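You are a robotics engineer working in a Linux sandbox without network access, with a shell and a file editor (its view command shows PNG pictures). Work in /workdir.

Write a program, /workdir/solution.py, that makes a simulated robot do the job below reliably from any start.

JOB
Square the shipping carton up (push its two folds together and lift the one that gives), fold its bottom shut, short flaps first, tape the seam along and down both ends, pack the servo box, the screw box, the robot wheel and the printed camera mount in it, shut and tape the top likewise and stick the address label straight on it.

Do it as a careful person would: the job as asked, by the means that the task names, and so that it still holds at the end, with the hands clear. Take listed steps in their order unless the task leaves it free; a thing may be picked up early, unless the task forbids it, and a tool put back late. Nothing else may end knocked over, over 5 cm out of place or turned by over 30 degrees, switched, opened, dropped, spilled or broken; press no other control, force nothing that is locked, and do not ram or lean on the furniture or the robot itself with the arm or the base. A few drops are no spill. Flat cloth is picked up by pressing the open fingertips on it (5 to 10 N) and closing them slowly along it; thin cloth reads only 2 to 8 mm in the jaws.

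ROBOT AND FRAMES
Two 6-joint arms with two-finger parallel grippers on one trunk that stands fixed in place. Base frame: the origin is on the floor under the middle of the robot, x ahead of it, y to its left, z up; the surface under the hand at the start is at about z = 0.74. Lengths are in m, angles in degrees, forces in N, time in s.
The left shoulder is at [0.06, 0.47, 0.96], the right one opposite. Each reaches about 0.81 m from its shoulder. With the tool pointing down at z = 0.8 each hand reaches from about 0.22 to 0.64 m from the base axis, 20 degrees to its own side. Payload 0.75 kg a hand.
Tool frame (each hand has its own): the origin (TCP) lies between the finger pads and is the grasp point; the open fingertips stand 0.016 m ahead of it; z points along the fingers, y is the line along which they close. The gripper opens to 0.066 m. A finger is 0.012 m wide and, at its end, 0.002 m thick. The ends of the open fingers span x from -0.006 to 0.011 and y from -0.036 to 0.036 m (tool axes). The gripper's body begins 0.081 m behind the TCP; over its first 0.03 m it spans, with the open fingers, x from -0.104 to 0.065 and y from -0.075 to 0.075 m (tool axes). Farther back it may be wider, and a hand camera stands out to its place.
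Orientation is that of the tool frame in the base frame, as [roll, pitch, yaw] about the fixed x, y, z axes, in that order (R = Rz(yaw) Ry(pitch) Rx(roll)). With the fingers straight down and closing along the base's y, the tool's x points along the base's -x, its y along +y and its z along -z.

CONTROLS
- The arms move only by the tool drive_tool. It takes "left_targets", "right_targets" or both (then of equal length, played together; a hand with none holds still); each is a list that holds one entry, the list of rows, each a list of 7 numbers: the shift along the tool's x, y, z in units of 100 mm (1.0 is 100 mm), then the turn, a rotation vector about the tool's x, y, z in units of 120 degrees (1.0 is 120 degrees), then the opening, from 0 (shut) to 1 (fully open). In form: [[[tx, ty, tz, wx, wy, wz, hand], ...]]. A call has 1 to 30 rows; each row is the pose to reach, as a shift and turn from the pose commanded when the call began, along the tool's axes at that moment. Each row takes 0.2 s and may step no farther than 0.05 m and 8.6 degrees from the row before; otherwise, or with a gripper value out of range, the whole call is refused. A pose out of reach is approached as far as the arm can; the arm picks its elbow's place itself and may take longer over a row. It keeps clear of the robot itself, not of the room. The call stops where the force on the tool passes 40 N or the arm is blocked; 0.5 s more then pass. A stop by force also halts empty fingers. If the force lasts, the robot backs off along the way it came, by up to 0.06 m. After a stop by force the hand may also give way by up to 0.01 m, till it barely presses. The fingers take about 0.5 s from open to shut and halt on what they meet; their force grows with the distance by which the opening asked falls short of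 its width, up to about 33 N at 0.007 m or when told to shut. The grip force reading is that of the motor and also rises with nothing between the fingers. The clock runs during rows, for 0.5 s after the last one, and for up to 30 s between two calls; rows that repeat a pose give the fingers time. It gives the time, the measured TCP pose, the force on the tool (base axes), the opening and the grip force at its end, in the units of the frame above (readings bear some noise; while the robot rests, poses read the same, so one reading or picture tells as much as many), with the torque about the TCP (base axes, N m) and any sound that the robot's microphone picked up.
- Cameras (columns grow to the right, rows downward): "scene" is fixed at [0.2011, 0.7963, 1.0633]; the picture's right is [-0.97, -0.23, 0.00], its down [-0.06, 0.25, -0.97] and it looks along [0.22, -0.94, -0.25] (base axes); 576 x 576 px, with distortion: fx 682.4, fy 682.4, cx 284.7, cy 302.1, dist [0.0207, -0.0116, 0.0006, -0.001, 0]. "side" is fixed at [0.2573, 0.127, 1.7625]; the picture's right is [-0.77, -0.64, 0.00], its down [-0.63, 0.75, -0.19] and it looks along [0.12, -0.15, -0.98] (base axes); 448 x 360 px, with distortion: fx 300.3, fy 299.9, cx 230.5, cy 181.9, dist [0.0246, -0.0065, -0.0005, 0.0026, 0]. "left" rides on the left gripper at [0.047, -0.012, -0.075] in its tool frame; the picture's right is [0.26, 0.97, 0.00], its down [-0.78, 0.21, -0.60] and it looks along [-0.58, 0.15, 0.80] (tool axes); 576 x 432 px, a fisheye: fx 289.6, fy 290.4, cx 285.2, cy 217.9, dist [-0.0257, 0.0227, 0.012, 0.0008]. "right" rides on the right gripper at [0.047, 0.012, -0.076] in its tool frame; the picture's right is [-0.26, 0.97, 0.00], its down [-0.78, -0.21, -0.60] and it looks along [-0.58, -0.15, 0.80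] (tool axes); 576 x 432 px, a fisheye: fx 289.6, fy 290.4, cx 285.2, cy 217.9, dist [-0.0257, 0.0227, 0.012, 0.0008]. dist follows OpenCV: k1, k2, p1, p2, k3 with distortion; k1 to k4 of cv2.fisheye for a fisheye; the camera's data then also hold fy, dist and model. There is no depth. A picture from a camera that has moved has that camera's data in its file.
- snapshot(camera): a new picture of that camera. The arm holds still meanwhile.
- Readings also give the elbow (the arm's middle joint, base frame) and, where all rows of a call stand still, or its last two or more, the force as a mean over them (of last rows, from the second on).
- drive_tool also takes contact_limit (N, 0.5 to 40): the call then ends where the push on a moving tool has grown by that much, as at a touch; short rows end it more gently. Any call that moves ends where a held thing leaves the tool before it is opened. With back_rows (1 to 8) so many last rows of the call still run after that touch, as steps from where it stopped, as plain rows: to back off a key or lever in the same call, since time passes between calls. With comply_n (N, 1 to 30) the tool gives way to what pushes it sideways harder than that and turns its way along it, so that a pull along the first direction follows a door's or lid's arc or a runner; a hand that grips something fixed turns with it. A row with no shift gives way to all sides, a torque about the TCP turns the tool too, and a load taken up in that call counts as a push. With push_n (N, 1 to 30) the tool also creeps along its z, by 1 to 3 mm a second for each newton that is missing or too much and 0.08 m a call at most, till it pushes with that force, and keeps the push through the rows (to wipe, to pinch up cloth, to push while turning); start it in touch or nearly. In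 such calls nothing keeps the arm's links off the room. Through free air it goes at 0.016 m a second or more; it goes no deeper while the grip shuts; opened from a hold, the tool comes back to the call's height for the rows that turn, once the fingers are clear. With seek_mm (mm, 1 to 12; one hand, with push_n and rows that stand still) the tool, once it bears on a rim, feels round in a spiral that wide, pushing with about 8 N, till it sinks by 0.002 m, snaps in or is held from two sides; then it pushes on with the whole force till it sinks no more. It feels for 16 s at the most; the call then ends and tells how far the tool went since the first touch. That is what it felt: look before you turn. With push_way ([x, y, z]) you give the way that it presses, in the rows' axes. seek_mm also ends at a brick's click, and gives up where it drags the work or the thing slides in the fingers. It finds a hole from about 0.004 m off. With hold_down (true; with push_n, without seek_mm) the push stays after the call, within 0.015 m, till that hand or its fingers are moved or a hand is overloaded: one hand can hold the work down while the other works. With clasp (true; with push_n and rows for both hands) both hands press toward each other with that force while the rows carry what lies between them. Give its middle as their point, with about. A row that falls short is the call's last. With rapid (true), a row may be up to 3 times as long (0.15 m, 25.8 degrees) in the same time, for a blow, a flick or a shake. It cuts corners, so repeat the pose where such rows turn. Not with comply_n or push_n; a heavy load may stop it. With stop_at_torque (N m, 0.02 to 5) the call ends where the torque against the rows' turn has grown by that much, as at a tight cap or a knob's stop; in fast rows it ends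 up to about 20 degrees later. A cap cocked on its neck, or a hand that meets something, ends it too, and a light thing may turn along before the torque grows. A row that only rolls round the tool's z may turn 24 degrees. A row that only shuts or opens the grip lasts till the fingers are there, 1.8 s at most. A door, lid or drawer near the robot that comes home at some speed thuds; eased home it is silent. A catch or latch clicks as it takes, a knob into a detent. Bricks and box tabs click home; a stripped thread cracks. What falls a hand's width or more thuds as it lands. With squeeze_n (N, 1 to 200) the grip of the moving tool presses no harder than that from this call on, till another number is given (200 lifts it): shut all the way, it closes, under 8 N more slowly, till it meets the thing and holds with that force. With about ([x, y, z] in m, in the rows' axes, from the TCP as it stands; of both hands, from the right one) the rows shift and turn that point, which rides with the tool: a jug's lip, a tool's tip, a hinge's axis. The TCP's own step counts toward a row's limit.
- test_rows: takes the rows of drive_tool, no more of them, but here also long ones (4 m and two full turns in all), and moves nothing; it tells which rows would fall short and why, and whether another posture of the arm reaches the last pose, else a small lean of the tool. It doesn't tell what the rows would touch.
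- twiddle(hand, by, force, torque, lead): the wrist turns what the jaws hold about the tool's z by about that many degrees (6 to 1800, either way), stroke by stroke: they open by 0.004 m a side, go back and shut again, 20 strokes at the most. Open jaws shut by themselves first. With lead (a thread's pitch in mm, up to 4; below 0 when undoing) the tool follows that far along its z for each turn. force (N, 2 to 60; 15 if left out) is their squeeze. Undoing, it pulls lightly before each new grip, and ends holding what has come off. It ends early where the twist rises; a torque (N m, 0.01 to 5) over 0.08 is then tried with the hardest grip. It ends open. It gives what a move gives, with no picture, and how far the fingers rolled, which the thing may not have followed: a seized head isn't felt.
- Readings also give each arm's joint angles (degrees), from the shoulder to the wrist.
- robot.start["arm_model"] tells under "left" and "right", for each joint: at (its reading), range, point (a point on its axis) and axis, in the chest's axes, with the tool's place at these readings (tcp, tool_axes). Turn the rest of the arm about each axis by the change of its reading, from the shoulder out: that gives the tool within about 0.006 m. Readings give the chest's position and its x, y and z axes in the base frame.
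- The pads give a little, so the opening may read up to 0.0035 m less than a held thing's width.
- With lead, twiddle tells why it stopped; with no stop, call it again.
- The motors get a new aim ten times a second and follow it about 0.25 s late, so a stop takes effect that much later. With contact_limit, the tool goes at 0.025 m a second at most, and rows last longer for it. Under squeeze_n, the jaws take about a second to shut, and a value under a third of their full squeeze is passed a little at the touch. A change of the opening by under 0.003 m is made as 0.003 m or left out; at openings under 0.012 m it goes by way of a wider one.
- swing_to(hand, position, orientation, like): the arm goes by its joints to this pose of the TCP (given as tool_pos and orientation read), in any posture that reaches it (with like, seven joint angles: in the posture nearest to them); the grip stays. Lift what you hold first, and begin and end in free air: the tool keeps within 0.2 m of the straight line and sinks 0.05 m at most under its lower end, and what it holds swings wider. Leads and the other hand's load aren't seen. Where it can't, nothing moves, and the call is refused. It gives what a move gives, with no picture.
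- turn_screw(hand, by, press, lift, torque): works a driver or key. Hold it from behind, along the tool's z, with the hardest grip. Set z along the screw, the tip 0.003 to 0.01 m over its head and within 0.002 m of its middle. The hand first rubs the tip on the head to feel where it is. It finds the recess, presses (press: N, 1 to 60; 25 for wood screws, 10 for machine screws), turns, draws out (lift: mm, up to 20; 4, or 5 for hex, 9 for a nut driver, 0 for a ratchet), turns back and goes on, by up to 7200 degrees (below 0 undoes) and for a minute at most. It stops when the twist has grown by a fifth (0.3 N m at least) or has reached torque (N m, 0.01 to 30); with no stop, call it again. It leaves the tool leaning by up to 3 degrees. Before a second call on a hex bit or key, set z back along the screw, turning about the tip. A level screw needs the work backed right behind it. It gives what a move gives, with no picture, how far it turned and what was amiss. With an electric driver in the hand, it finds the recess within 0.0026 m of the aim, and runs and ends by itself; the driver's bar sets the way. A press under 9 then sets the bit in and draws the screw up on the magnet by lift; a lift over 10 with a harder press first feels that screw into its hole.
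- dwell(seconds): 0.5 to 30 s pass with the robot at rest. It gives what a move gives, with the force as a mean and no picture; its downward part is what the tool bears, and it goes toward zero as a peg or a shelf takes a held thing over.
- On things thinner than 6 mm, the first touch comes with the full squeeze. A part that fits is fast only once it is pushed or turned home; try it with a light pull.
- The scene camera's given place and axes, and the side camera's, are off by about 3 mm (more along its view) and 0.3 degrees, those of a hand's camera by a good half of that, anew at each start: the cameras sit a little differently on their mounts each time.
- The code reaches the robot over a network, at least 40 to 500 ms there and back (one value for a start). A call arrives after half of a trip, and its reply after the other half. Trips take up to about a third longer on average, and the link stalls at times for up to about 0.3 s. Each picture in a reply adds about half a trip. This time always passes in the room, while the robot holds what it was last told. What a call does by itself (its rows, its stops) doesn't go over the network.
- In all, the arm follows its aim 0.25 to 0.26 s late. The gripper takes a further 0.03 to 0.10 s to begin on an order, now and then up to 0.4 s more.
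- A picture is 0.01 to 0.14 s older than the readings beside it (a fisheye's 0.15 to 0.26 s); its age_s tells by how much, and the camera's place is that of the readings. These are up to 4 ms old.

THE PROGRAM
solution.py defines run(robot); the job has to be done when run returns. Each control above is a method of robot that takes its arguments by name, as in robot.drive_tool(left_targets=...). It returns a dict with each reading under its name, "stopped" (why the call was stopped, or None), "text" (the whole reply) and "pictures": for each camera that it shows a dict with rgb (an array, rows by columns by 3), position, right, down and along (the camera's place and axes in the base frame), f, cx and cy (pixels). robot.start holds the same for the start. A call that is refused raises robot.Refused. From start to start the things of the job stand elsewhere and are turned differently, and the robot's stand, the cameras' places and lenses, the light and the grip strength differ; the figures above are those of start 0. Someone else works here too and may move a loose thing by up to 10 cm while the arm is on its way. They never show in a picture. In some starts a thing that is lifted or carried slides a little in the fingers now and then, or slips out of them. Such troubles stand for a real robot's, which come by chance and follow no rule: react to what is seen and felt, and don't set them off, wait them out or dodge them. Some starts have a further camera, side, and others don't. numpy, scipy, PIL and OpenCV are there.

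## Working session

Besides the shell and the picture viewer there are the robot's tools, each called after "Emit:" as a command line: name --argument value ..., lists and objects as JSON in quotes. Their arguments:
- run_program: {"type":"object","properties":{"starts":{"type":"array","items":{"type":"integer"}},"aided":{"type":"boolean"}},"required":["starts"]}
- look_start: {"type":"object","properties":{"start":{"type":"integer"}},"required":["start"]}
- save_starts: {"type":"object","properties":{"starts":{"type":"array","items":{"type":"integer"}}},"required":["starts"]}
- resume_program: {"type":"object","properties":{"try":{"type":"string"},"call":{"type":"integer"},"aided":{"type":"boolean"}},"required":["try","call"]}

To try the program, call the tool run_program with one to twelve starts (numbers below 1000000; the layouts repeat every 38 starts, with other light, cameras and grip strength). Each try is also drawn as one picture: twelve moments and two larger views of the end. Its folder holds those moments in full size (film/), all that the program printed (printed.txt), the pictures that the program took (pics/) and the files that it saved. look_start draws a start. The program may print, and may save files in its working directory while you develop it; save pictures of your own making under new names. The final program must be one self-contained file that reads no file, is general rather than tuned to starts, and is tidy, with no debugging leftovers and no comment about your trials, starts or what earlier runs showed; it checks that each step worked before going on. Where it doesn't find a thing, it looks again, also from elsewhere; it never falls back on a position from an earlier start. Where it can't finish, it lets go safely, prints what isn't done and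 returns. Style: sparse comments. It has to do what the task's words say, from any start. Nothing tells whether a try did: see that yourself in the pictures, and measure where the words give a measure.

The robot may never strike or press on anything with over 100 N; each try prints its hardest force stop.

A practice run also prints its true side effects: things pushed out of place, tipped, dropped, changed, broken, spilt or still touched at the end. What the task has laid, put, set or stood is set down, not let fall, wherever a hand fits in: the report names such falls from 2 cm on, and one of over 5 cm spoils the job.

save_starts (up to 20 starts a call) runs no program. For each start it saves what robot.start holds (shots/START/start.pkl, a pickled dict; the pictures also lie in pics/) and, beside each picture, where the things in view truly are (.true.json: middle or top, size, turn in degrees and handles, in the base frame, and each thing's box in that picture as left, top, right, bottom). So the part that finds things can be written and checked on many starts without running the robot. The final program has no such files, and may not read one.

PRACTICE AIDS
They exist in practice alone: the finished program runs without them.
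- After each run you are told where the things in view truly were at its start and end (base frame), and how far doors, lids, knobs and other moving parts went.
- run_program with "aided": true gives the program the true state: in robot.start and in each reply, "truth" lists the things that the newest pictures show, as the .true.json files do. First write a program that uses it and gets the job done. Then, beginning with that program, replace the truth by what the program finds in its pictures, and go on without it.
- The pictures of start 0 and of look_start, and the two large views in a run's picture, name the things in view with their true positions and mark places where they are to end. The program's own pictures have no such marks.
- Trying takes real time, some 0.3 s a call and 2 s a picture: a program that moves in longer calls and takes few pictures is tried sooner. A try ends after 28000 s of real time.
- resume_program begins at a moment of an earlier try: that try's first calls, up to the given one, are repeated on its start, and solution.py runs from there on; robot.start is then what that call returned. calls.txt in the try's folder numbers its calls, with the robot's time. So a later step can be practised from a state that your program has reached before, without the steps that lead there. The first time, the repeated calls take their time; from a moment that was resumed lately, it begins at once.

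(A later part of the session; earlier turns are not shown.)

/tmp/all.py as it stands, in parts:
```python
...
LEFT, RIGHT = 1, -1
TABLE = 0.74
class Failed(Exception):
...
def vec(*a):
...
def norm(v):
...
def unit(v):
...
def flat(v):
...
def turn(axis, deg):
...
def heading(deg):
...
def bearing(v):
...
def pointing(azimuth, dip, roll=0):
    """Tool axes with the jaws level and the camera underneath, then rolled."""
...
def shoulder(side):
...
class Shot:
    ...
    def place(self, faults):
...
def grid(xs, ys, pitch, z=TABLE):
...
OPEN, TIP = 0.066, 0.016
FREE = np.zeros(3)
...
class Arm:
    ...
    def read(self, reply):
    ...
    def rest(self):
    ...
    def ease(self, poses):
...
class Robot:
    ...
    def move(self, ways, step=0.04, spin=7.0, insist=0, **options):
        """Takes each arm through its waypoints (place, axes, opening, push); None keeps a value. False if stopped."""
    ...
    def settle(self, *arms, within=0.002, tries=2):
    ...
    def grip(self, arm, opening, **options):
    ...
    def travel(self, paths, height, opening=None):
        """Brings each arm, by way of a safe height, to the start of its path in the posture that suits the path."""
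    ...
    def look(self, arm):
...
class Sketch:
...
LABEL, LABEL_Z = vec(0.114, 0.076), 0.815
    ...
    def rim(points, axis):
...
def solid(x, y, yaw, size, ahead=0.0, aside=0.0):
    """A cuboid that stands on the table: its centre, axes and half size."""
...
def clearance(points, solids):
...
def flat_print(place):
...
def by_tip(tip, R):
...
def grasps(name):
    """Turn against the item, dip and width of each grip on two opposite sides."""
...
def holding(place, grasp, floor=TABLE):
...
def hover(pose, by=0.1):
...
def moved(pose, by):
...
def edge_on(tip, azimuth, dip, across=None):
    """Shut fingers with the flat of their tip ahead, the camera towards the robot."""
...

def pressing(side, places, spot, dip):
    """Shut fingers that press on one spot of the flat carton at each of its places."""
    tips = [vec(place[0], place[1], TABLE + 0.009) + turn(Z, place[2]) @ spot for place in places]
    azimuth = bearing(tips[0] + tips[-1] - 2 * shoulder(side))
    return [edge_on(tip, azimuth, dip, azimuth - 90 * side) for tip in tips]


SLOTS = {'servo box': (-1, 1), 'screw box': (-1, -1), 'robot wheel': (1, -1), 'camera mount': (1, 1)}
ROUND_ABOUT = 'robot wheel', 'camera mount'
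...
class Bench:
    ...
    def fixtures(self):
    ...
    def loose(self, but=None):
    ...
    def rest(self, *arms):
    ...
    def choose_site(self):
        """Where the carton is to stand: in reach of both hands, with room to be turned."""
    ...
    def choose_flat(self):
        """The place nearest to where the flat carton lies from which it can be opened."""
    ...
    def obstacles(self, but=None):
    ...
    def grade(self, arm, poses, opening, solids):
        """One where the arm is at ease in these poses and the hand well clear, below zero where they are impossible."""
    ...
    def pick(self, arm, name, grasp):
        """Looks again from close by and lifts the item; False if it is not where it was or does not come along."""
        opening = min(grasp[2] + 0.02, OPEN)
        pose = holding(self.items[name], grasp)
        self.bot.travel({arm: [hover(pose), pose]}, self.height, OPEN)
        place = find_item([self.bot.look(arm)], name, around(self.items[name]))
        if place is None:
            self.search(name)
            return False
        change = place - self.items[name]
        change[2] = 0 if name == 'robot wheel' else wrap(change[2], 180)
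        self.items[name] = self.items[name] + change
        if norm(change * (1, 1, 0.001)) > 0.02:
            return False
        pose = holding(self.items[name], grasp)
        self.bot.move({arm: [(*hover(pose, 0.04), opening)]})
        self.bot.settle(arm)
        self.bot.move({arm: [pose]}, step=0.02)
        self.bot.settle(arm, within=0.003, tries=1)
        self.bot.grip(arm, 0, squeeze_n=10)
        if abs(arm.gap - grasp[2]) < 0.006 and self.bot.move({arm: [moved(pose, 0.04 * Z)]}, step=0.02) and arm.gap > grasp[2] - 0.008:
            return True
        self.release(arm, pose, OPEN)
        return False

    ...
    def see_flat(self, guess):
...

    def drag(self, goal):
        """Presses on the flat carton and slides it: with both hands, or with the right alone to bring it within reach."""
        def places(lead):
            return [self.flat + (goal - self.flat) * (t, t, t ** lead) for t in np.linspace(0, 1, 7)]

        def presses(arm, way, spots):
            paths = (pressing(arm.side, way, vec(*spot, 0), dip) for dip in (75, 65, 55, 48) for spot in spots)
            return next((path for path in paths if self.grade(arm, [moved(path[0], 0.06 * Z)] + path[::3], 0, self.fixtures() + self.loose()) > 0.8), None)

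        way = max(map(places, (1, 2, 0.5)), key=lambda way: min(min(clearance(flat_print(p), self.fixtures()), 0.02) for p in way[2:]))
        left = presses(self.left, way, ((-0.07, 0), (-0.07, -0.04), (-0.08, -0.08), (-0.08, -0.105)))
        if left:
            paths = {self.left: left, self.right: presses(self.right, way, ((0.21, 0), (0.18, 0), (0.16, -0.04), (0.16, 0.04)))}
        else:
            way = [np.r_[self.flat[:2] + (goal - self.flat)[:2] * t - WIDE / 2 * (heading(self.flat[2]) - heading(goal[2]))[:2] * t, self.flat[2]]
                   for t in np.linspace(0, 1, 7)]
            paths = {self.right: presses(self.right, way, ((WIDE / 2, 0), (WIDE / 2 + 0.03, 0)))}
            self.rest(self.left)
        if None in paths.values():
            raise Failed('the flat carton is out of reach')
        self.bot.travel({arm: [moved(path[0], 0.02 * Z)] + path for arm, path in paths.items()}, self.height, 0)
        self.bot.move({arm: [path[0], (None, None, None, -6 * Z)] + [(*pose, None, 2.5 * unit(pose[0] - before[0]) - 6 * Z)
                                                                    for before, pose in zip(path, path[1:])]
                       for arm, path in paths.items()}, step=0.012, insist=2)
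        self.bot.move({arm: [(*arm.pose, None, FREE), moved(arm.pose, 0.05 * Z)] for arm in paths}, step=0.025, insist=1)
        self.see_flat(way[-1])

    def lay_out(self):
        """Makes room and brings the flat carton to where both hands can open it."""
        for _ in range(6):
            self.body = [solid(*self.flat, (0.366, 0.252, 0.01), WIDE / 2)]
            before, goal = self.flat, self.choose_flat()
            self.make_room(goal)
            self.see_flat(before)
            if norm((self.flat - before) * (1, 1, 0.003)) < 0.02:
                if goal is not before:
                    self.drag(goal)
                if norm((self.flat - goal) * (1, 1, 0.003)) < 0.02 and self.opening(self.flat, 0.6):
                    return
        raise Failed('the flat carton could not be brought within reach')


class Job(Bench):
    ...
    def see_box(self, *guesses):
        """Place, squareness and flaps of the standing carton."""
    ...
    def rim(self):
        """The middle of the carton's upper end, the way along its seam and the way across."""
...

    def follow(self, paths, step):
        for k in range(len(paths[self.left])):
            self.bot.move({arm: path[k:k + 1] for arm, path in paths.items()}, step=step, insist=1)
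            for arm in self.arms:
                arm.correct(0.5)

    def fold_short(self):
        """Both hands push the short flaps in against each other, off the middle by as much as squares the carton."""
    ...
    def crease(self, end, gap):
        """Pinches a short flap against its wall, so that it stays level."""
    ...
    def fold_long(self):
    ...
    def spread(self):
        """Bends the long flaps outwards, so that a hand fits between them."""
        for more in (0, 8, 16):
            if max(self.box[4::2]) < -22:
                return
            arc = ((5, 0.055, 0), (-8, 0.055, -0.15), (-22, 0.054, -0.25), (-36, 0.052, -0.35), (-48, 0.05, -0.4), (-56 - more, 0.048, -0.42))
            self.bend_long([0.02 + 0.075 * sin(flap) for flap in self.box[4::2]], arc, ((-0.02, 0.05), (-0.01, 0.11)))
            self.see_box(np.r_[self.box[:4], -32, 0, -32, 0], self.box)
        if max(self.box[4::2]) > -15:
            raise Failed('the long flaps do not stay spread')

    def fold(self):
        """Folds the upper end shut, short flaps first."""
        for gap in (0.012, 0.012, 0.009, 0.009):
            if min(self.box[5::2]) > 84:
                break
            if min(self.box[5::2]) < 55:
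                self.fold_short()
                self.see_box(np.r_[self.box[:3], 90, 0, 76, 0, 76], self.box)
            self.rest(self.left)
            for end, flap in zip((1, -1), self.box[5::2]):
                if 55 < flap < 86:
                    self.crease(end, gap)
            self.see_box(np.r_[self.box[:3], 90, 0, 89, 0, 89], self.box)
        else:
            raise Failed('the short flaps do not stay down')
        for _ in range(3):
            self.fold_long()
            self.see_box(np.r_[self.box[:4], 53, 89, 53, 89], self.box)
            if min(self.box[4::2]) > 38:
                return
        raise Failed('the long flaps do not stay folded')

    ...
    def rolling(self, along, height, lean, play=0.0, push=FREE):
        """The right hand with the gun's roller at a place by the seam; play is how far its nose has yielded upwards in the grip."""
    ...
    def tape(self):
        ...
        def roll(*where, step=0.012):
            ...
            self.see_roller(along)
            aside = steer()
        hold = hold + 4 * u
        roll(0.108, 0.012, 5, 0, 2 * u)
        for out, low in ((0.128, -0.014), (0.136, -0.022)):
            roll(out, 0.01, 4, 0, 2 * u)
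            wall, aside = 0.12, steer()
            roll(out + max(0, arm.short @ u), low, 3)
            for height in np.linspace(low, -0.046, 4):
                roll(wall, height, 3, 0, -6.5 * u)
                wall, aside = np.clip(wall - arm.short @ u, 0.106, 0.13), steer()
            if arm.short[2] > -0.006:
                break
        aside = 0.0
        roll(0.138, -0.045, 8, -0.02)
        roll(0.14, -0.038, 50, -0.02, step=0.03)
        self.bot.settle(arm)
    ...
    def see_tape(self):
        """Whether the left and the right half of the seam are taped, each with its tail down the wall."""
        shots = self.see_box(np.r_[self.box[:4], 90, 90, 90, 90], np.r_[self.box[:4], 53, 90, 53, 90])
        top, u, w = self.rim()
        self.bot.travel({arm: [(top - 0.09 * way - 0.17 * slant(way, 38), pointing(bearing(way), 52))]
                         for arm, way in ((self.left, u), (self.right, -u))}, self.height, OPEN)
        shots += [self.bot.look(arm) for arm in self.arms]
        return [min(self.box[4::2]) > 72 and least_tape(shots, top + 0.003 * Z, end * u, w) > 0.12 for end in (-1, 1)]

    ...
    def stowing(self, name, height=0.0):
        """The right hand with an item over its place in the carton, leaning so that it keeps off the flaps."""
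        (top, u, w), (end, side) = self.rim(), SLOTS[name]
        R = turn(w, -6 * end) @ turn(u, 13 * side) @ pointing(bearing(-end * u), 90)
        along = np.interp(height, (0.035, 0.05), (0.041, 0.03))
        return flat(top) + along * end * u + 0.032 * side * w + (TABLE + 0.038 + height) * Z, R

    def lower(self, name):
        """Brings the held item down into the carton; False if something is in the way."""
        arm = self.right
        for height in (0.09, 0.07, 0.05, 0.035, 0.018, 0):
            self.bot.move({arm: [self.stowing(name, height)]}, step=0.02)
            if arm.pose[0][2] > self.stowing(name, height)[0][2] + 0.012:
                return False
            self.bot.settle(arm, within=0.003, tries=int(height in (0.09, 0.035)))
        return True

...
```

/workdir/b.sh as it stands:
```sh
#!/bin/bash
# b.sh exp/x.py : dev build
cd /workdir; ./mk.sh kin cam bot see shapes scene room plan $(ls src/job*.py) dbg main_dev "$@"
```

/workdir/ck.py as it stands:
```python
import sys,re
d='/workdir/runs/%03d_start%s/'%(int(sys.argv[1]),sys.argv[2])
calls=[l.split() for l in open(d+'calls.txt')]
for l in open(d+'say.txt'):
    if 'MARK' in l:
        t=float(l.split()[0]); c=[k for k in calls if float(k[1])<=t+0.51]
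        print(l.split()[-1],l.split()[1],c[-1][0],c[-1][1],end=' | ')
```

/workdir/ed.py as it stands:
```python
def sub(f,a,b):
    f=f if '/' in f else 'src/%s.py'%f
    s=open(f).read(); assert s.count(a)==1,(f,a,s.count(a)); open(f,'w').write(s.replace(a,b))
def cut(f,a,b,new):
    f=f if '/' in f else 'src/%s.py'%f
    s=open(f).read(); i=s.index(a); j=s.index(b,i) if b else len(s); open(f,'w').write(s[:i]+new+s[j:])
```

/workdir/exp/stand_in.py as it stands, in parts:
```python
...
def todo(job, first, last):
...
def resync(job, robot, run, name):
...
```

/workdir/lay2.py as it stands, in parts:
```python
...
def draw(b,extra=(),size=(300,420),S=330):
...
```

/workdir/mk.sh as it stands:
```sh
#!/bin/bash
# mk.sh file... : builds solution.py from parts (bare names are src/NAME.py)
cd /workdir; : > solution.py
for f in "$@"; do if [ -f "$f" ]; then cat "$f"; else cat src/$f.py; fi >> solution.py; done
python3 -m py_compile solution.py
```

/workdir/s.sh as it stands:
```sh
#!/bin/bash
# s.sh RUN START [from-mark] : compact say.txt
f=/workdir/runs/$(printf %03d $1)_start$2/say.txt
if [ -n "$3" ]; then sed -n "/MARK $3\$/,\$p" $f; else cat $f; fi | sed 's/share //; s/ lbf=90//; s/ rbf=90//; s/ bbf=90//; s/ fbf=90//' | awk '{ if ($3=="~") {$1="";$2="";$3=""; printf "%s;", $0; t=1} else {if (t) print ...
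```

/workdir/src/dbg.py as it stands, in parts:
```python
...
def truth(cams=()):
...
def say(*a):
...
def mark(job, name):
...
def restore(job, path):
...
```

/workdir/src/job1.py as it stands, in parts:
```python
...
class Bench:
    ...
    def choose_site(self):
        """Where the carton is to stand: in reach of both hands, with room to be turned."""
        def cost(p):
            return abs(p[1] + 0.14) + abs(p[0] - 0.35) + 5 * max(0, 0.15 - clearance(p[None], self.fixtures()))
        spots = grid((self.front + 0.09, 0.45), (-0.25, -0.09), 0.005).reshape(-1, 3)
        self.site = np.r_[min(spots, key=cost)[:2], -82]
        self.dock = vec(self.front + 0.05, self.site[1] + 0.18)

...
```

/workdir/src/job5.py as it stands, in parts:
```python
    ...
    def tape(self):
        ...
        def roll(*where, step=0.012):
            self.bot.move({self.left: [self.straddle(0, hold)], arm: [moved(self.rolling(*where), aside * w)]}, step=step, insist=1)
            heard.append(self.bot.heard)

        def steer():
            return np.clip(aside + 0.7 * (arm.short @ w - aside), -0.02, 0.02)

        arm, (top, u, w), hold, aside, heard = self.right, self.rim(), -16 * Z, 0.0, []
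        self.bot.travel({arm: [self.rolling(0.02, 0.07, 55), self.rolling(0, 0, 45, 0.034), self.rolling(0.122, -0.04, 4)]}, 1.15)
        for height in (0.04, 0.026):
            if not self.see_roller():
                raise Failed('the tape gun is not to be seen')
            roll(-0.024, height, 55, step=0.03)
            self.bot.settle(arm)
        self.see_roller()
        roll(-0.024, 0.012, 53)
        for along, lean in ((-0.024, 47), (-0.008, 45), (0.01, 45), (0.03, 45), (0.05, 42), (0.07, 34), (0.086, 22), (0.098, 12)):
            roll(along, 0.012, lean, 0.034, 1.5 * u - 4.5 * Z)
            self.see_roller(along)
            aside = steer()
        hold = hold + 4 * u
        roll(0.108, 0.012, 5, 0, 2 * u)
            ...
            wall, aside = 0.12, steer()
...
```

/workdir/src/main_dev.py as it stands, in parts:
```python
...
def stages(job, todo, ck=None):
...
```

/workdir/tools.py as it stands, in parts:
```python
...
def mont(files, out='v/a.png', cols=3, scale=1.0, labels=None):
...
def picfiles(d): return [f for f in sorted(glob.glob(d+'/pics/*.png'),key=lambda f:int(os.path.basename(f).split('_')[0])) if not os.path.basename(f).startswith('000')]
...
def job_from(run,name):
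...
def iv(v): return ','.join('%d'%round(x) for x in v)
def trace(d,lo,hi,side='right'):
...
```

```bash
cd /workdir && python3 - <<'E'
from ed import *
sub('job5',"[self.rolling(0.02, 0.07, 55), self.rolling(0, 0, 45, 0.034), self.rolling(0.122, -0.04, 4)]","[self.rolling(0.02, 0.07, 42), self.rolling(0, 0, 33, 0.034), self.rolling(0.122, -0.04, 4)]")
sub('job5',"roll(-0.024, height, 55, step=0.03)","roll(-0.024, height, 40, step=0.03)")
sub('job5',"roll(-0.024, 0.012, 53)","roll(-0.024, 0.012, 40)")
sub('job5',"((-0.024, 47), (-0.008, 45), (0.01, 45), (0.03, 45), (0.05, 42), (0.07, 34), (0.086, 22), (0.098, 12))","((-0.022, 34), (-0.008, 34), (0.01, 35), (0.03, 35), (0.05, 34), (0.07, 29), (0.086, 21), (0.098, 12))")
sub('job1',"grid((self.front + 0.09, 0.45)","grid((self.front + 0.1, 0.45)")
E
cat lay2.py | head -30; python3 - <<'E'
from lay2 import *
ims=[]
for run,fl in (('063_start2',vec(.401,-.216,-115)),('063_start24',None),('063_start5',None)):
    b=job_from(run,'survey'); b.choose_site(); print(b.front,b.end,b.gun,b.label,b.site)
    if fl is not None: b.flat=fl
    try: g=b.choose_flat()
    except Failed: g=b.flat
    print(b.flat,g)
    ims.append(draw(b,[(solid(*g,(0.36,0.25,0.01),0.075),(200,0,0)),(solid(*b.site,(0.21,0.15,0.01)),(200,0,200))]))
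mont(ims,'v/a.png',3,1.3)
E
```

```text
from t3 import *
def draw(b,extra=(),size=(300,420),S=330):
    im=np.full((size[0]//1-100,size[1],3),235,np.uint8)
    def P(p): return (int((0.45-p[1])*S),int((0.75-p[0])*S))
    def box(c,a,h,col,t=1):
        pts=[P(c+a@(vec(sx,sy,0)*h)) for sx,sy in ((1,1),(1,-1),(-1,-1),(-1,1))]; cv2.polylines(im,[np.array(pts)],True,col,t)
    cv2.line(im,P((b.front,0.45)),P((b.front,-0.8)),(150,150,150)); cv2.line(im,P((0.2,b.end)),P((0.75,b.end)),(150,150,150))
    cv2.line(im,P((0.2,0)),P((0.75,0)),(215,215,215))
    for s in b.fixtures(): box(*s,(0,0,200))
    for s in b.loose(): box(*s,(0,130,0))
    box(*solid(*b.flat,(0.36,0.25,0.01),0.075),(30,90,150))
    for s,col in extra: box(*s,col)
    return im
if __name__=='__main__':
    mont([draw(bench(i)) for i in range(38)],'v/a.png',5,1,list(range(38)))
0.275 0.28500000000000003 [ 0.5049 -0.5356 18.5102] [ 0.5248  0.0435 -6.8844] [  0.375  -0.14  -82.   ]
[   0.401   -0.216 -115.   ] [  0.36  -0.21 -85.  ]
0.22 0.23500000000000001 [  0.4836  -0.6538 -13.7327] [ 0.4416 -0.0352 12.6917] [  0.35   -0.235 -82.   ]
[  0.4238  -0.2243 -91.8755] [  0.4238  -0.2243 -91.8755]
0.22999999999999998 0.385 [  0.4585  -0.5025 -14.0833] [  0.5167   0.2119 -17.291 ] [  0.35  -0.14 -82.  ]
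[  0.3535  -0.1023 -64.1387] [  0.3535  -0.1023 -64.1387]
```

View /workdir/v/a.png

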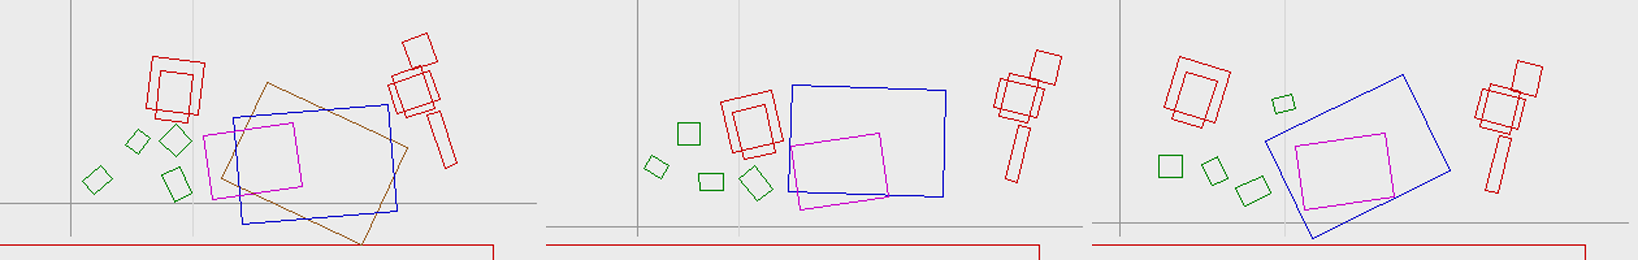

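```bash
cd /workdir && python3 - <<'E'
from ed import *
cut('job2','    def drag(','    def lay_out(','''    def drag(self, goal):
        """Presses the open right hand on the flat carton and slides it."""
        def places(lead):
            return [self.flat + (goal - self.flat) * (t, t, t ** lead) for t in np.linspace(0, 1, 7)]

        arm, solids = self.right, self.fixtures() + self.loose()
        way = max(map(places, (1, 2, 0.5)), key=lambda way: min(min(clearance(flat_print(p), self.fixtures()), 0.02) for p in way[2:]))
        paths = (pressing(way, along, dip) for along in (0.075, 0.1, 0.13) for dip in (86, 76, 66))
        path = max(paths, key=lambda path: self.grade(arm, [moved(path[0], 0.06 * Z)] + path[::3], OPEN, solids))
        self.rest(self.left)
        self.bot.travel({arm: [moved(path[0], 0.02 * Z)] + path}, self.height, OPEN)
        self.bot.move({arm: [path[0], (None, None, None, -9 * Z)] + [(*pose, None, 5 * unit(pose[0] - before[0]) - 9 * Z)
                                                                    for before, pose in zip(path, path[1:])]}, step=0.012, spin=4, insist=2)
        self.bot.move({arm: [(*arm.pose, None, FREE), moved(arm.pose, 0.05 * Z)]}, step=0.025, insist=1)
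        self.see_flat(goal)

''')
cut('plan','def pressing(','SLOTS','''def pressing(places, along, dip):
    """The open right hand on one spot of the flat carton at each of its places."""
    tips = [vec(x, y, TABLE + 0.009) + along * heading(yaw) for x, y, yaw in places]
    azimuth = bearing(tips[0] + tips[-1] - 2 * shoulder(RIGHT)) - (places[0][2] + places[-1][2]) / 2
    return [by_tip(tip, pointing(azimuth + place[2], dip)) for tip, place in zip(tips, places)]


''')
sub('job2',"""        if norm(change * (1, 1, 0.001)) > 0.02:
            return False
        pose = holding(self.items[name], grasp)
""","""        pose = holding(self.items[name], grasp)
        if norm(change * (1, 1, 0.001)) > 0.02 or arm.ease([hover(pose), pose]) < 1:
            return False
""")
E
cat > exp/r2.py <<'E'


def run(robot):
    job = Job(robot)
    resync(job, robot, '062_start5', 'upright')
    stages(job, [('seen', lambda: job.see_box(np.r_[job.box[:4], -44, 0, -30, 0]))] + todo(job, 'folded2', 'sealed2'))
E
./b.sh exp/stand_in.py exp/r2.py; python3 - <<'E'
from tools import *
b=job_from('063_start5','survey'); print({k:v.round(3) for k,v in b.items.items()})
for arm in b.arms:
  print(max((round(arm.ease([hover(p),p]),1),round(b.grade(arm,[hover(p),p],min(g[2]+0.02,OPEN),b.obstacles('camera mount')),2),g) for g in grasps('camera mount') for p in [holding(b.items['camera mount'],g)]))
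trace('runs/063_start5',42,49,'left')
E
```

```text
{'servo box': array([  0.305,   0.073, 115.072]), 'screw box': array([ 0.351,  0.164, 26.527]), 'robot wheel': array([0.362, 0.266, 0.   ]), 'camera mount': array([  0.508,   0.004, 104.748])}
(np.float64(-4.1), -1, (270, 42, np.float64(0.048)))
(np.float64(12.2), 1, (270, 42, np.float64(0.048)))
43 364,177,847 q 43,23,101,0,58,-14 aim 44,23,102,0,55,-16 sh -4,3,-6 F 2,-1,-4 g66  
44 480,15,861 q 47,45,63,-3,51,9 aim 48,45,64,-3,48,7 sh -1,2,-2 F 1,-1,3 g66  
46 480,15,859 q 47,45,63,-3,51,9 aim 48,45,64,-3,48,7 sh -1,1,0 F 0,-2,3 g66  
47 473,0,858 q 57,54,51,-36,66,80 aim 58,54,50,-36,64,78 sh 1,2,-1 F 0,-1,2 g66  
49 493,0,800 q 56,67,36,-36,71,83 aim 57,66,37,-37,68,82 sh -1,1,-1 F -9,14,2 g66  
```

Emit:
resume_program --try "062_start5" --call 526 --aided true

```text
start 5: the program ran to its end; ended at 1121 s after 278 calls; force stops 0; side effects: none; picture: runs/065_start5/film.png
truly, at the start (base frame, m): shipping carton middle [0.351, -0.098, 0.742], turned -63.0 degrees; servo box middle [0.302, 0.077, 0.754], turned -64.0 degrees; shipping carton inside top [0.311, -0.118, 0.818], turned -63.0 degrees; screw box middle [0.346, 0.168, 0.756], turned 28.0 degrees; robot wheel middle [0.354, 0.271, 0.751], turned -15.0 degrees; printed camera mount middle [0.504, 0.011, 0.757], turned 105.0 degrees; address label middle [0.511, 0.219, 0.815], turned -106.0 degrees; label feeder middle [0.536, 0.212, 0.777], turned -106.0 degrees; shipping carton left bottom flap middle [0.262, -0.109, 0.748], turned to 0.0 degrees (shut 90.0, open 0.0); shipping carton front bottom flap middle [0.272, -0.138, 0.742], turned to 0.0 degrees (shut 90.0, open 0.0); shipping carton left top flap middle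 [0.414, -0.033, 0.748], turned to 0.0 degrees (shut 90.0, open 0.0); shipping carton left wall middle [0.338, -0.071, 0.748], turned to 2.0 degrees (shut 90.0, open 0.0); shipping carton back bottom flap middle [0.339, -0.272, 0.751], turned to 0.0 degrees (shut 90.0, open 0.0); shipping carton front top flap middle [0.43, -0.058, 0.742], turned to 0.0 degrees (shut 90.0, open 0.0); shipping carton back wall middle [0.418, -0.232, 0.751], turned to 178.0 degrees (shut 90.0, open 0.0); shipping carton back top flap middle [0.498, -0.192, 0.751], turned to 0.0 degrees (shut 90.0, open 0.0)
truly, at the end (base frame, m): shipping carton middle [0.428, -0.139, 0.792], turned -94.0 degrees; servo box middle [0.339, -0.183, 0.761], turned 82.0 degrees; screw box middle [0.401, -0.187, 0.763], turned -97.0 degrees; robot wheel middle [0.401, -0.113, 0.757], turned 87.0 degrees; printed camera mount middle [0.504, 0.011, 0.757], turned 105.0 degrees; address label middle [0.511, 0.219, 0.815], turned -106.0 degrees; shipping carton left top flap middle [0.356, -0.067, 0.839], turned to 89.8 degrees (shut 90.0, open 0.0); shipping carton right top flap middle [0.347, -0.204, 0.839], turned to 89.8 degrees (shut 90.0, open 0.0); shipping carton left wall middle [0.358, -0.028, 0.792], turned to 89.5 degrees (shut 90.0, open 0.0); shipping carton right wall middle [0.344, -0.242, 0.792], turned to 89.5 degrees (shut 90.0, open 0.0); shipping carton front top flap middle [0.39, -0.137, 0.843], turned to 90.1 degrees (shut 90.0, open 0.0); shipping carton back top flap middle [0.313, -0.133, 0.843], turned to 90.1 degrees (shut 90.0, open 0.0); shipping carton left bottom flap middle [0.356, -0.067, 0.745], turned to 89.7 degrees (shut 90.0, open 0.0); shipping carton right bottom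 flap middle [0.347, -0.204, 0.745], turned to 89.7 degrees (shut 90.0, open 0.0); label feeder middle [0.536, 0.212, 0.777], turned -106.0 degrees; red tape gun middle [0.473, -0.48, 0.769], turned -15.0 degrees
truly, parts that move: shipping carton left bottom flap turns from 90 (shut) to 0 (open) degrees: 0 at the start, 0 to 89.9 on the way, 89.7 at the end; shipping carton front bottom flap turns from 90 (shut) to 0 (open) degrees: 0 at the start, 0 to 90.2 on the way, 90 at the end; shipping carton left top flap turns from 90 (shut) to 0 (open) degrees: 0 at the start, 0 to 152.3 on the way, 89.8 at the end; shipping carton left wall turns from 90 (shut) to 0 (open) degrees: 2 at the start, 2 to 89.5 on the way, 89.5 at the end; shipping carton back bottom flap turns from 90 (shut) to 0 (open) degrees: 0 at the start, 0 to 90.2 on the way, 90 at the end; shipping carton front top flap turns from 90 (shut) to 0 (open) degrees: 0 at the start, -40.9 to 90.3 on the way, 90.1 at the end; shipping carton back wall turns from 90 (shut) to 0 (open) degrees: 178 at the start, 90.5 to 178 on the way, 90.5 at the end; shipping carton back top flap turns from 90 (shut) to 0 (open) degrees: 0 at the start, -30.6 to 90.3 on the way, 90.1 at the end
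```

```bash
cd /workdir; W=330 ./s.sh 65 5; python3 ck.py 65 5; tail -2 runs/065_start5/calls.txt
```

```text
748 #402 fit 361,-141,-83,92,-44,1,-29,3 0.80 (282,-150,792 97) btf=-31 ftf=-41 lw=87
748 #402 MARK seen
769 #415 fold_short (282,-151,792 97) btf=-30 ftf=-41 ltf=64 lw=87 rtf=64
773 #418 fit 360,-143,-84,92,-44,11,-29,-14 0.77 (282,-151,792 97) btf=-30 ftf=-41 ltf=64 lw=87 rtf=64
786 #423 STOP stopped in row 8 (right hand): the held thing left the tool; the commanded pose is now the
793 #426 crease (286,-148,792 95) btf=-30 ftf=-41 ltf=87 lw=87 rtf=63
807 #433 crease (285,-147,792 94) btf=-30 ftf=-41 ltf=87 lw=87 rtf=82
810 #436 fit 363,-144,-87,92,-43,88,-29,85 0.89 (285,-147,792 94) btf=-30 ftf=-41 ltf=87 lw=87 rtf=82
834 #451 fold_long (329,-163,792 105) btf=18 ftf=24 ltf=86 lw=90 rtf=82
837 #454 fit 406,-148,-76,89,23,91,93,88 0.76 (329,-163,792 105) btf=18 ftf=24 ltf=86 lw=90 rtf=82
858 #467 fold_long (287,-162,792 96) btf=21 ftf=52 ltf=87 lw=90 rtf=87
862 #470 fit 365,-159,-85,93,49,89,22,90 0.78 (287,-162,792 96) btf=21 ftf=52 ltf=87 lw=90 rtf=87
884 #483 fold_long (283,-162,792 94) btf=52 ftf=53 ltf=88 lw=90 rtf=87
887 #486 fit 360,-161,-87,92,53,93,53,89 0.87 (283,-162,792 94) btf=52 ftf=53 ltf=88 lw=90 rtf=87
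887 #486 MARK folded2
906 #499 fit 350,-140,-95,91,51,89,54,92 0.89 (272,-130,792 86) btf=52 ftf=53 ltf=88 lw=90 rtf=87
914 #504 hold_shut (272,-130,792 86) btf=80 ftf=82 ltf=89 rtf=89
930 #516 take_gun (272,-130,792 86) btf=83 ftf=84 ltf=89 rtf=89
 rip -19,-1,13 phi 35/-1; rip -4,1,11 phi 36/-0; rip 14,-1,12 phi 36/-1; rip 33,3,12 phi 36/-0; rip 53,1,12 phi 35/-1; rip 74,2,11 phi 31/-1; rip 98,3,10 phi 13/-0; rip 121,3,-47 phi 9/-0; snap, rip 121,5,-58 phi 10/-0; snap 122,-1,-36 phi 54/-1;
965 #555 tape (272,-130,792 86) btf=90 ftf=90 ltf=90 rtf=90
975 #561 lay_gun (272,-130,792 86) btf=90 ftf=90 ltf=90 rtf=90
979 #564 fit 351,-141,-95,91,89,82,92,87 0.85 (272,-130,792 86) btf=90 ftf=90 ltf=90 lw=90 rtf=90
983 #567 least_tape -0.01
983 #567 least_tape 0.29
1002 #580 fit 351,-139,-156,90,92,82,92,86 0.87 (318,-65,792 24) btf=90 ftf=90 ltf=90 lw=90 rtf=90
1022 #593 fit 351,-137,-217,91,89,84,94,88 0.85 (395,-71,792 -36) btf=90 ftf=90 ltf=90 lw=90 rtf=90
1044 #606 fit 352,-139,-274,92,89,86,97,82 0.82 (428,-139,792 -94) btf=90 ftf=90 ltf=90 lw=90 rtf=90
1050 #610 hold_shut (428,-139,792 -94) btf=90 ftf=90 ltf=90 lw=90 rtf=90
1067 #623 take_gun (428,-139,792 -94) btf=90 ftf=90 ltf=90 lw=90 rtf=90
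 rip -17,-1,12 phi 35/-1; rip 15,2,11 phi 37/-0; rip 35,3,12 phi 36/-0; rip 56,6,11 phi 36/-0; rip 74,5,11 phi 30/-0; rip 100,5,12 phi 13/-0; rip 123,7,-45 phi 9/-0; snap, rip 122,9,-57 phi 9/0; snap 126,2,-39 phi 56/-1;
1102 #663 tape (428,-139,792 -94) btf=90 ftf=90 ltf=90 lw=90 rtf=90
1113 #669 lay_gun (428,-139,792 -94) btf=90 ftf=90 ltf=90 lw=90 rtf=90
1116 #672 fit 353,-140,-94,91,88,84,90,90 0.90 (428,-139,792 -94) btf=90 ftf=90 ltf=90 lw=90 rtf=90
1121 #675 least_tape 0.42
1121 #675 least_tape 0.28
1121 #675 MARK sealed2
seen #402 531 748.1 | folded2 #486 615 887.3 | sealed2 #675 804 1121.2 | 803 1121.0 s snapshot
804 1121.2 s snapshot
```

View /workdir/runs/065_start5/film.png

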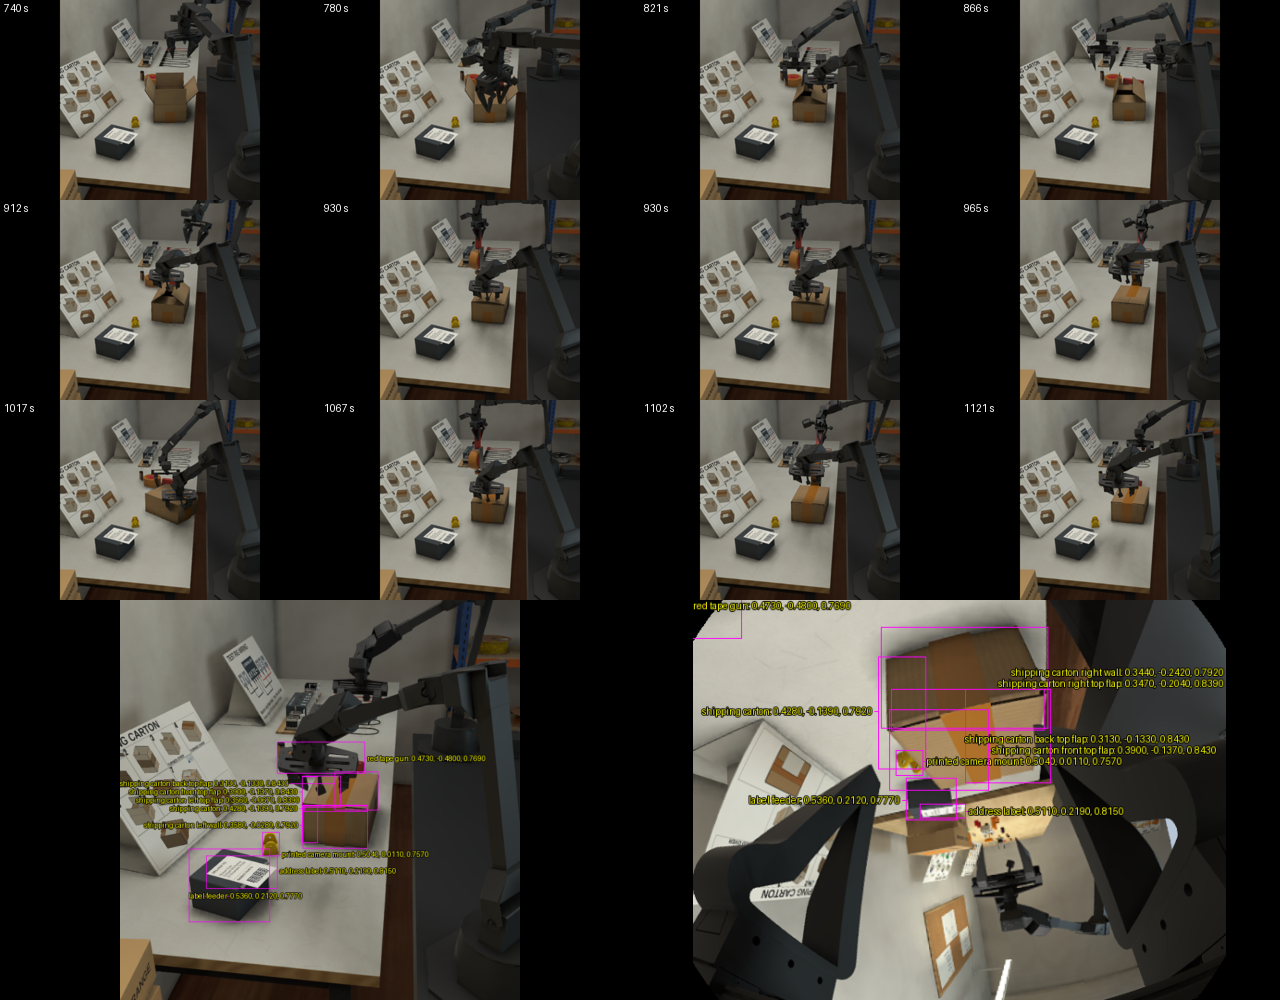

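```bash
cd /workdir && python3 - <<'E'
from ed import *
sub('job5',"np.linspace(low, -0.046, 4)","np.linspace(low, -0.039, 4)")
sub('plan',"SLOTS = {'servo box': (-1, 1), 'screw box': (-1, -1), 'robot wheel': (1, -1), 'camera mount': (1, 1)}","SLOTS = {'servo box': (-0.03, 1), 'screw box': (-0.025, -1), 'robot wheel': (0.045, -1), 'camera mount': (0.035, 1)}")
cut('job6',"        (top, u, w), (end, side) = self.rim(), SLOTS[name]","    def lower(",'''        (top, u, w), (along, side) = self.rim(), SLOTS[name]
        end = np.sign(along)
        R = turn(w, -6 * end) @ turn(u, 13 * side) @ pointing(bearing(-end * u), 90)
        along = np.interp(height, (0.035, 0.05), (along, end * min(abs(along), 0.03)))
        return flat(top) + along * u + 0.032 * side * w + (TABLE + 0.038 + height) * Z, R

''')
cut('job4',"        for gap in (0.012, 0.012, 0.009, 0.009):","        for _ in range(3):\n            self.fold_long()",'''        for gap, enough in ((0.012, 88), (0.012, 88), (0.009, 87), (0.009, 85), (0.009, 80)):
            if min(self.box[5::2]) > enough:
                break
            if min(self.box[5::2]) < 55:
                self.fold_short()
                self.see_box(self.flaps(self.box[4], 66, self.box[6], 66), self.box)
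            self.rest(self.left)
            for end, flap in zip((1, -1), self.box[5::2]):
                if 55 < flap <= enough:
                    self.crease(end, gap)
            self.see_box(self.flaps(self.box[4], 89, self.box[6], 89), self.box)
        else:
            raise Failed('the short flaps do not stay down')
''')
sub('job4','    def follow(self','''    def flaps(self, *angles):
        return np.r_[self.box[:4], angles]

    def follow(self''')
sub('job4',"np.r_[self.box[:4], -32, 0, -32, 0]","self.flaps(-32, 0, -32, 0)")
sub('job4',"np.r_[self.box[:4], 53, 89, 53, 89]","self.flaps(53, 89, 53, 89)")
sub('job5',"np.r_[self.box[:4], 90, 90, 90, 90], np.r_[self.box[:4], 53, 90, 53, 90]","self.flaps(90, 90, 90, 90), self.flaps(53, 90, 53, 90)")
E
cat > exp/l1.py <<'E'


def lab(tag):
    t = truth(['scene']).get('address label')
    say(tag, t and {k: (iv(np.array(v) * 1000) if k in ('centre', 'size') else v) for k, v in t.items() if k not in ('name', 'box')}, *('%s %s F %s g%.1f' % (a.name[0], iv(a.pose[0] * 1000), iv(a.force), a.gap * 1000) for a in BOT.arms[:1]), BOT.heard)


def run(robot):
    job = Job(robot)
    restore(job, '/workdir/runs/065_start5/ck_sealed2.pkl')
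    bot, arm, right = job.bot, job.left, job.right
    x, y, yaw = job.label
    d = heading(yaw)
    end = vec(x, y, LABEL_Z) - 0.057 * d
    def at(ahead, up=0.0, dip=20, gap=0.03):
        return (*edge_on(end + ahead * d + up * Z, yaw, dip, yaw - 90), gap)
    for across in (yaw - 90, yaw + 90):
        say(arm.ease([edge_on(end + k * d, yaw, 20, across) for k in (-0.03, 0.015)]))
    bot.travel({arm: [at(-0.04, 0.02), at(0.015)], right: [(vec(0.42, 0.0, 0.95), pointing(75, 45))]}, 0.95, 0.03)
    bot.grip(right, OPEN)
    bot.move({arm: [at(-0.02, 0.004)]})
    bot.settle(arm)
    bot.look(arm); bot.look(right); lab('before')
    bot.move({arm: [at(0.014)]}, step=0.015)
    bot.settle(arm)
    bot.grip(arm, 0, squeeze_n=15)
    bot.look(arm); bot.look(right); lab('pinched')
    mark(job, 'pinched')
    for ahead, up in ((0.01, 0.015), (0.0, 0.035), (-0.02, 0.06), (-0.05, 0.09), (-0.05, 0.14)):
        bot.move({arm: [at(ahead, up, 20, 0)]}, step=0.01)
        bot.look(right); lab('up')
    bot.look(arm)
    mark(job, 'held')
E
./b.sh exp/stand_in.py exp/l1.py; python3 - <<'E'
from tools import *
b=job_from('065_start5','sealed2'); x,y,yaw=b.label; d=heading(yaw); end=vec(x,y,LABEL_Z)-0.057*d
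for dip in (12,20,30):
  print([round(b.left.ease([edge_on(end + k * d+u*Z, yaw, dip, across) for k,u in ((-0.04,0.02), (0.015,0),(-0.05,0.14))])) for across in (yaw-90,yaw+90)])
print(b.right.ease([(vec(0.42, 0.0, 0.95), pointing(75, 45))]))
E
```

```text
[9, 9]
[14, 14]
[20, 20]
28.04497723081394
```

Emit:
resume_program --try "065_start5" --call 804 --aided true

```text
start 5: the program ran to its end; ended at 1150 s after 29 calls; force stops 0; side effects: order label is still touched; picture: runs/066_start5/film.png
truly, at the start (base frame, m): shipping carton middle [0.351, -0.098, 0.742], turned -63.0 degrees; servo box middle [0.302, 0.077, 0.754], turned -64.0 degrees; shipping carton inside top [0.311, -0.118, 0.818], turned -63.0 degrees; screw box middle [0.346, 0.168, 0.756], turned 28.0 degrees; robot wheel middle [0.354, 0.271, 0.751], turned -15.0 degrees; printed camera mount middle [0.504, 0.011, 0.757], turned 105.0 degrees; address label middle [0.511, 0.219, 0.815], turned -106.0 degrees; label feeder middle [0.536, 0.212, 0.777], turned -106.0 degrees; shipping carton left bottom flap middle [0.262, -0.109, 0.748], turned to 0.0 degrees (shut 90.0, open 0.0); shipping carton front bottom flap middle [0.272, -0.138, 0.742], turned to 0.0 degrees (shut 90.0, open 0.0); shipping carton left top flap middle [0.414, -0.033, 0.748], turned to 0.0 degrees (shut 90.0, open 0.0); shipping carton left wall middle [0.338, -0.071, 0.748], turned to 2.0 degrees (shut 90.0, open 0.0); shipping carton back bottom flap middle [0.339, -0.272, 0.751], turned to 0.0 degrees (shut 90.0, open 0.0); shipping carton front top flap middle [0.43, -0.058, 0.742], turned to 0.0 degrees (shut 90.0, open 0.0); shipping carton back wall middle [0.418, -0.232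, 0.751], turned to 178.0 degrees (shut 90.0, open 0.0); shipping carton back top flap middle [0.498, -0.192, 0.751], turned to 0.0 degrees (shut 90.0, open 0.0)
truly, at the end (base frame, m): shipping carton middle [0.428, -0.139, 0.792], turned -94.0 degrees; servo box middle [0.339, -0.183, 0.761], turned 82.0 degrees; screw box middle [0.401, -0.187, 0.763], turned -97.0 degrees; robot wheel middle [0.401, -0.113, 0.757], turned 87.0 degrees; printed camera mount middle [0.504, 0.011, 0.757], turned 105.0 degrees; address label middle [0.441, 0.24, 0.93], turned -106.0 degrees; shipping carton left top flap middle [0.356, -0.067, 0.839], turned to 89.8 degrees (shut 90.0, open 0.0); shipping carton left wall middle [0.358, -0.028, 0.792], turned to 89.5 degrees (shut 90.0, open 0.0); shipping carton front top flap middle [0.39, -0.137, 0.843], turned to 90.1 degrees (shut 90.0, open 0.0); shipping carton back top flap middle [0.313, -0.133, 0.843], turned to 90.1 degrees (shut 90.0, open 0.0); label feeder middle [0.536, 0.212, 0.777], turned -106.0 degrees; shipping carton left bottom flap middle [0.356, -0.067, 0.745], turned to 89.7 degrees (shut 90.0, open 0.0); shipping carton right top flap middle [0.347, -0.204, 0.839], turned to 89.8 degrees (shut 90.0, open 0.0); shipping carton back wall middle [0.275, -0.131, 0.792], turned to 90.5 degrees (shut 90.0, open 0.0); shipping carton front bottom flap middle [0.39, -0.137, 0.742], turned to 90.0 degrees (shut 90.0, open 0.0); shipping carton back bottom flap middle [0.313, -0.133, 0.742], turned to 90.0 degrees (shut 90.0, open 0.0)
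truly, parts that move: shipping carton left bottom flap turns from 90 (shut) to 0 (open) degrees: 0 at the start, 0 to 89.9 on the way, 89.7 at the end; shipping carton front bottom flap turns from 90 (shut) to 0 (open) degrees: 0 at the start, 0 to 90.2 on the way, 90 at the end; shipping carton left top flap turns from 90 (shut) to 0 (open) degrees: 0 at the start, 0 to 152.3 on the way, 89.8 at the end; shipping carton left wall turns from 90 (shut) to 0 (open) degrees: 2 at the start, 2 to 89.5 on the way, 89.5 at the end; shipping carton back bottom flap turns from 90 (shut) to 0 (open) degrees: 0 at the start, 0 to 90.2 on the way, 90 at the end; shipping carton front top flap turns from 90 (shut) to 0 (open) degrees: 0 at the start, -40.9 to 90.3 on the way, 90.1 at the end; shipping carton back wall turns from 90 (shut) to 0 (open) degrees: 178 at the start, 90.5 to 178 on the way, 90.5 at the end; shipping carton back top flap turns from 90 (shut) to 0 (open) degrees: 0 at the start, -30.6 to 90.3 on the way, 90.1 at the end
```

```bash
cd /workdir && cut -c1-230 runs/066_start5/say.txt; python3 - <<'E'
from tools import *
F=picfiles('runs/066_start5'); S=[f for f in F if 'scene' in f]; R=[f for f in F if 'right' in f]; L=[f for f in F if 'left' in f]
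ims=[cv2.imread(f)[230:480,60:360] for f in (S[1],S[3],S[4],S[-1])]+[cv2.imread(f)[0:250,130:430] for f in (R[1],R[-1])]+[cv2.imread(f)[60:310,130:430] for f in (L[0],L[-1])]
mont(ims,'v/a.png',4,1.1)
E
```

```text
1121 #675 19.33639256345627
1121 #675 19.33639256345627
1136 #683 before {'centre': '511,219,815', 'size': '76,114,0', 'yaw': -106.0, 'tilt': 0, 'foot_top_z': [0.814, 0.816]} l 428,240,824 F 2,-1,4 g30.0  
1140 #688 pinched {'centre': '512,219,817', 'size': '76,114,0', 'yaw': -106.0, 'tilt': 0, 'foot_top_z': [0.815, 0.819]} l 464,226,824 F -6,5,8 g3.0  
1140 #688 MARK pinched
1142 #691 up {'centre': '505,222,824', 'size': '76,114,0', 'yaw': -106.0, 'tilt': 6, 'foot_top_z': [0.815, 0.833]} l 458,230,834 F 4,-2,-8 g0.3  
1144 #694 up {'centre': '494,227,833', 'size': '76,114,0', 'yaw': -106.0, 'tilt': 20, 'foot_top_z': [0.815, 0.852]} l 448,233,854 F 3,-2,-8 g0.3  
1145 #697 up {'centre': '469,234,846', 'size': '76,114,0', 'yaw': -106.0, 'tilt': 35, 'foot_top_z': [0.817, 0.876]} l 429,239,878 F 4,-3,-6 g0.3  
1147 #700 up {'centre': '441,242,878', 'size': '76,114,0', 'yaw': -106.0, 'tilt': 35, 'foot_top_z': [0.849, 0.908]} l 401,248,910 F 4,-4,-6 g0.3  
1149 #703 up {'centre': '441,240,930', 'size': '76,114,0', 'yaw': -106.0, 'tilt': 35, 'foot_top_z': [0.9, 0.959]} l 400,246,961 F 0,-1,-6 g0.3  
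1149 #704 MARK held
```

View /workdir/v/a.png

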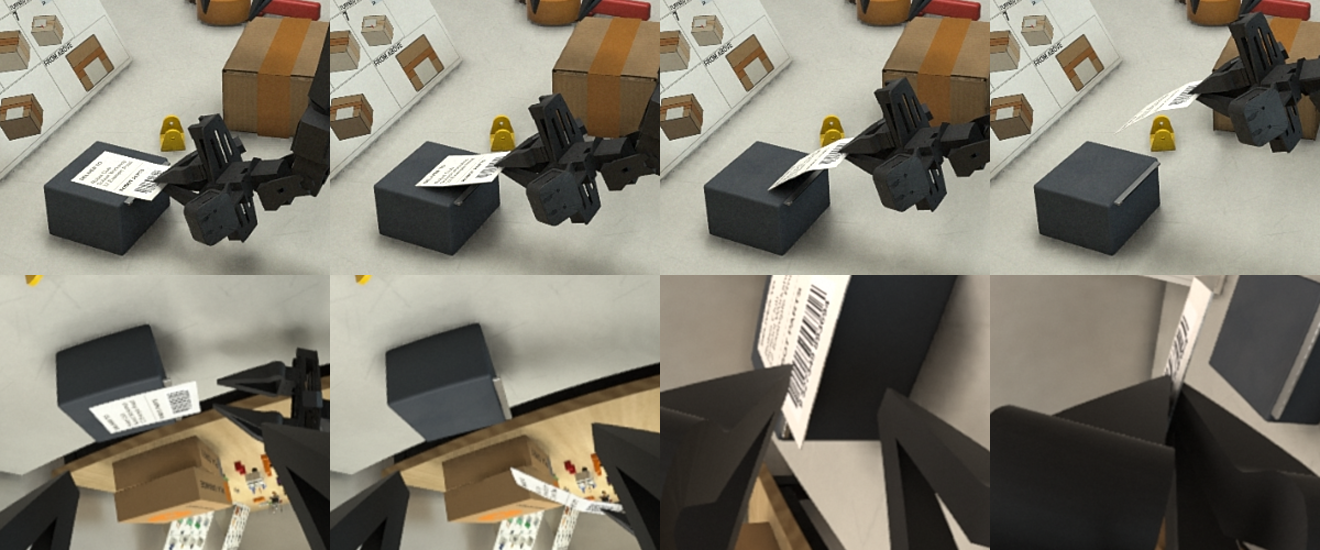

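```bash
cd /workdir && python3 - <<'E'
s=open('exp/l1.py').read(); i=s.index('def run(')
open('exp/l2.py','w').write(s[:i]+'''def run(robot):
    job = Job(robot)
    restore(job, '/workdir/runs/066_start5/ck_held.pkl')
    bot, arm, right = job.bot, job.left, job.right
    top, u, w = job.rim()
    mid = top + 0.002 * Z - 0.033 * w
    def at(along, up=0.0, dip=20, gap=0.0):
        return (*edge_on(mid + along * u + up * Z, bearing(u), dip), gap)
    def press(along, up=0.0, push=FREE, gap=0.03, across=0.0):
        return (*by_tip(mid + along * u + across * w + up * Z, pointing(bearing(-u), 65)), gap, push)
    bot.travel({right: [(mid + 0.16 * u + 0.17 * Z, pointing(bearing(-u), 55))]}, 1.05, OPEN)
    bot.travel({arm: [at(-0.026, 0.075), at(-0.04)]}, 0.97)
    bot.settle(arm)
    bot.look(right); bot.look(arm); lab('over')
    mark(job, 'over')
    for along, up, dip in ((-0.027, 0.05, 20), (-0.032, 0.035, 20), (-0.037, 0.02, 22), (-0.04, 0.008, 25)):
        bot.move({arm: [at(along, up, dip)]}, step=0.01)
        lab('down')
    bot.look(right); bot.look(arm)
    bot.travel({right: [press(0.04, 0.03), press(0)]}, 0.9, 0.03)
    bot.settle(right)
    bot.move({right: [press(0.04), press(0.04, 0, -5 * Z)]}, step=0.01)
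    lab('pressed')
    bot.move({right: [press(0.02, 0, -5 * Z), press(0.005, 0, -5 * Z)]}, step=0.01)
    lab('wiped')
    mark(job, 'wiped')
    bot.move({arm: [at(-0.04, 0.012, 25, 0.014)] * 3})
    lab('opened'); bot.look(arm)
    for along in (-0.05, -0.065, -0.09):
        bot.move({arm: [at(along, 0.012, 25, 0.014)]}, step=0.008)
        lab('back')
    bot.move({arm: [at(-0.13, 0.08, 35, OPEN)]}, step=0.02)
    lab('away'); bot.look(arm)
    bot.move({right: [press(-0.05, 0, -5 * Z), press(-0.05, 0.03)]}, step=0.01)
    bot.move({right: [press(0.1, 0.15, FREE, OPEN)]})
    lab('done'); bot.look(arm); bot.look(right)
    say(iv(mid * 1000), bearing(u))
''')
E
./b.sh exp/stand_in.py exp/l2.py; python3 ck.py 66 5
```

```text
pinched #688 816 1140.5 | held #704 833 1149.5 | 
```

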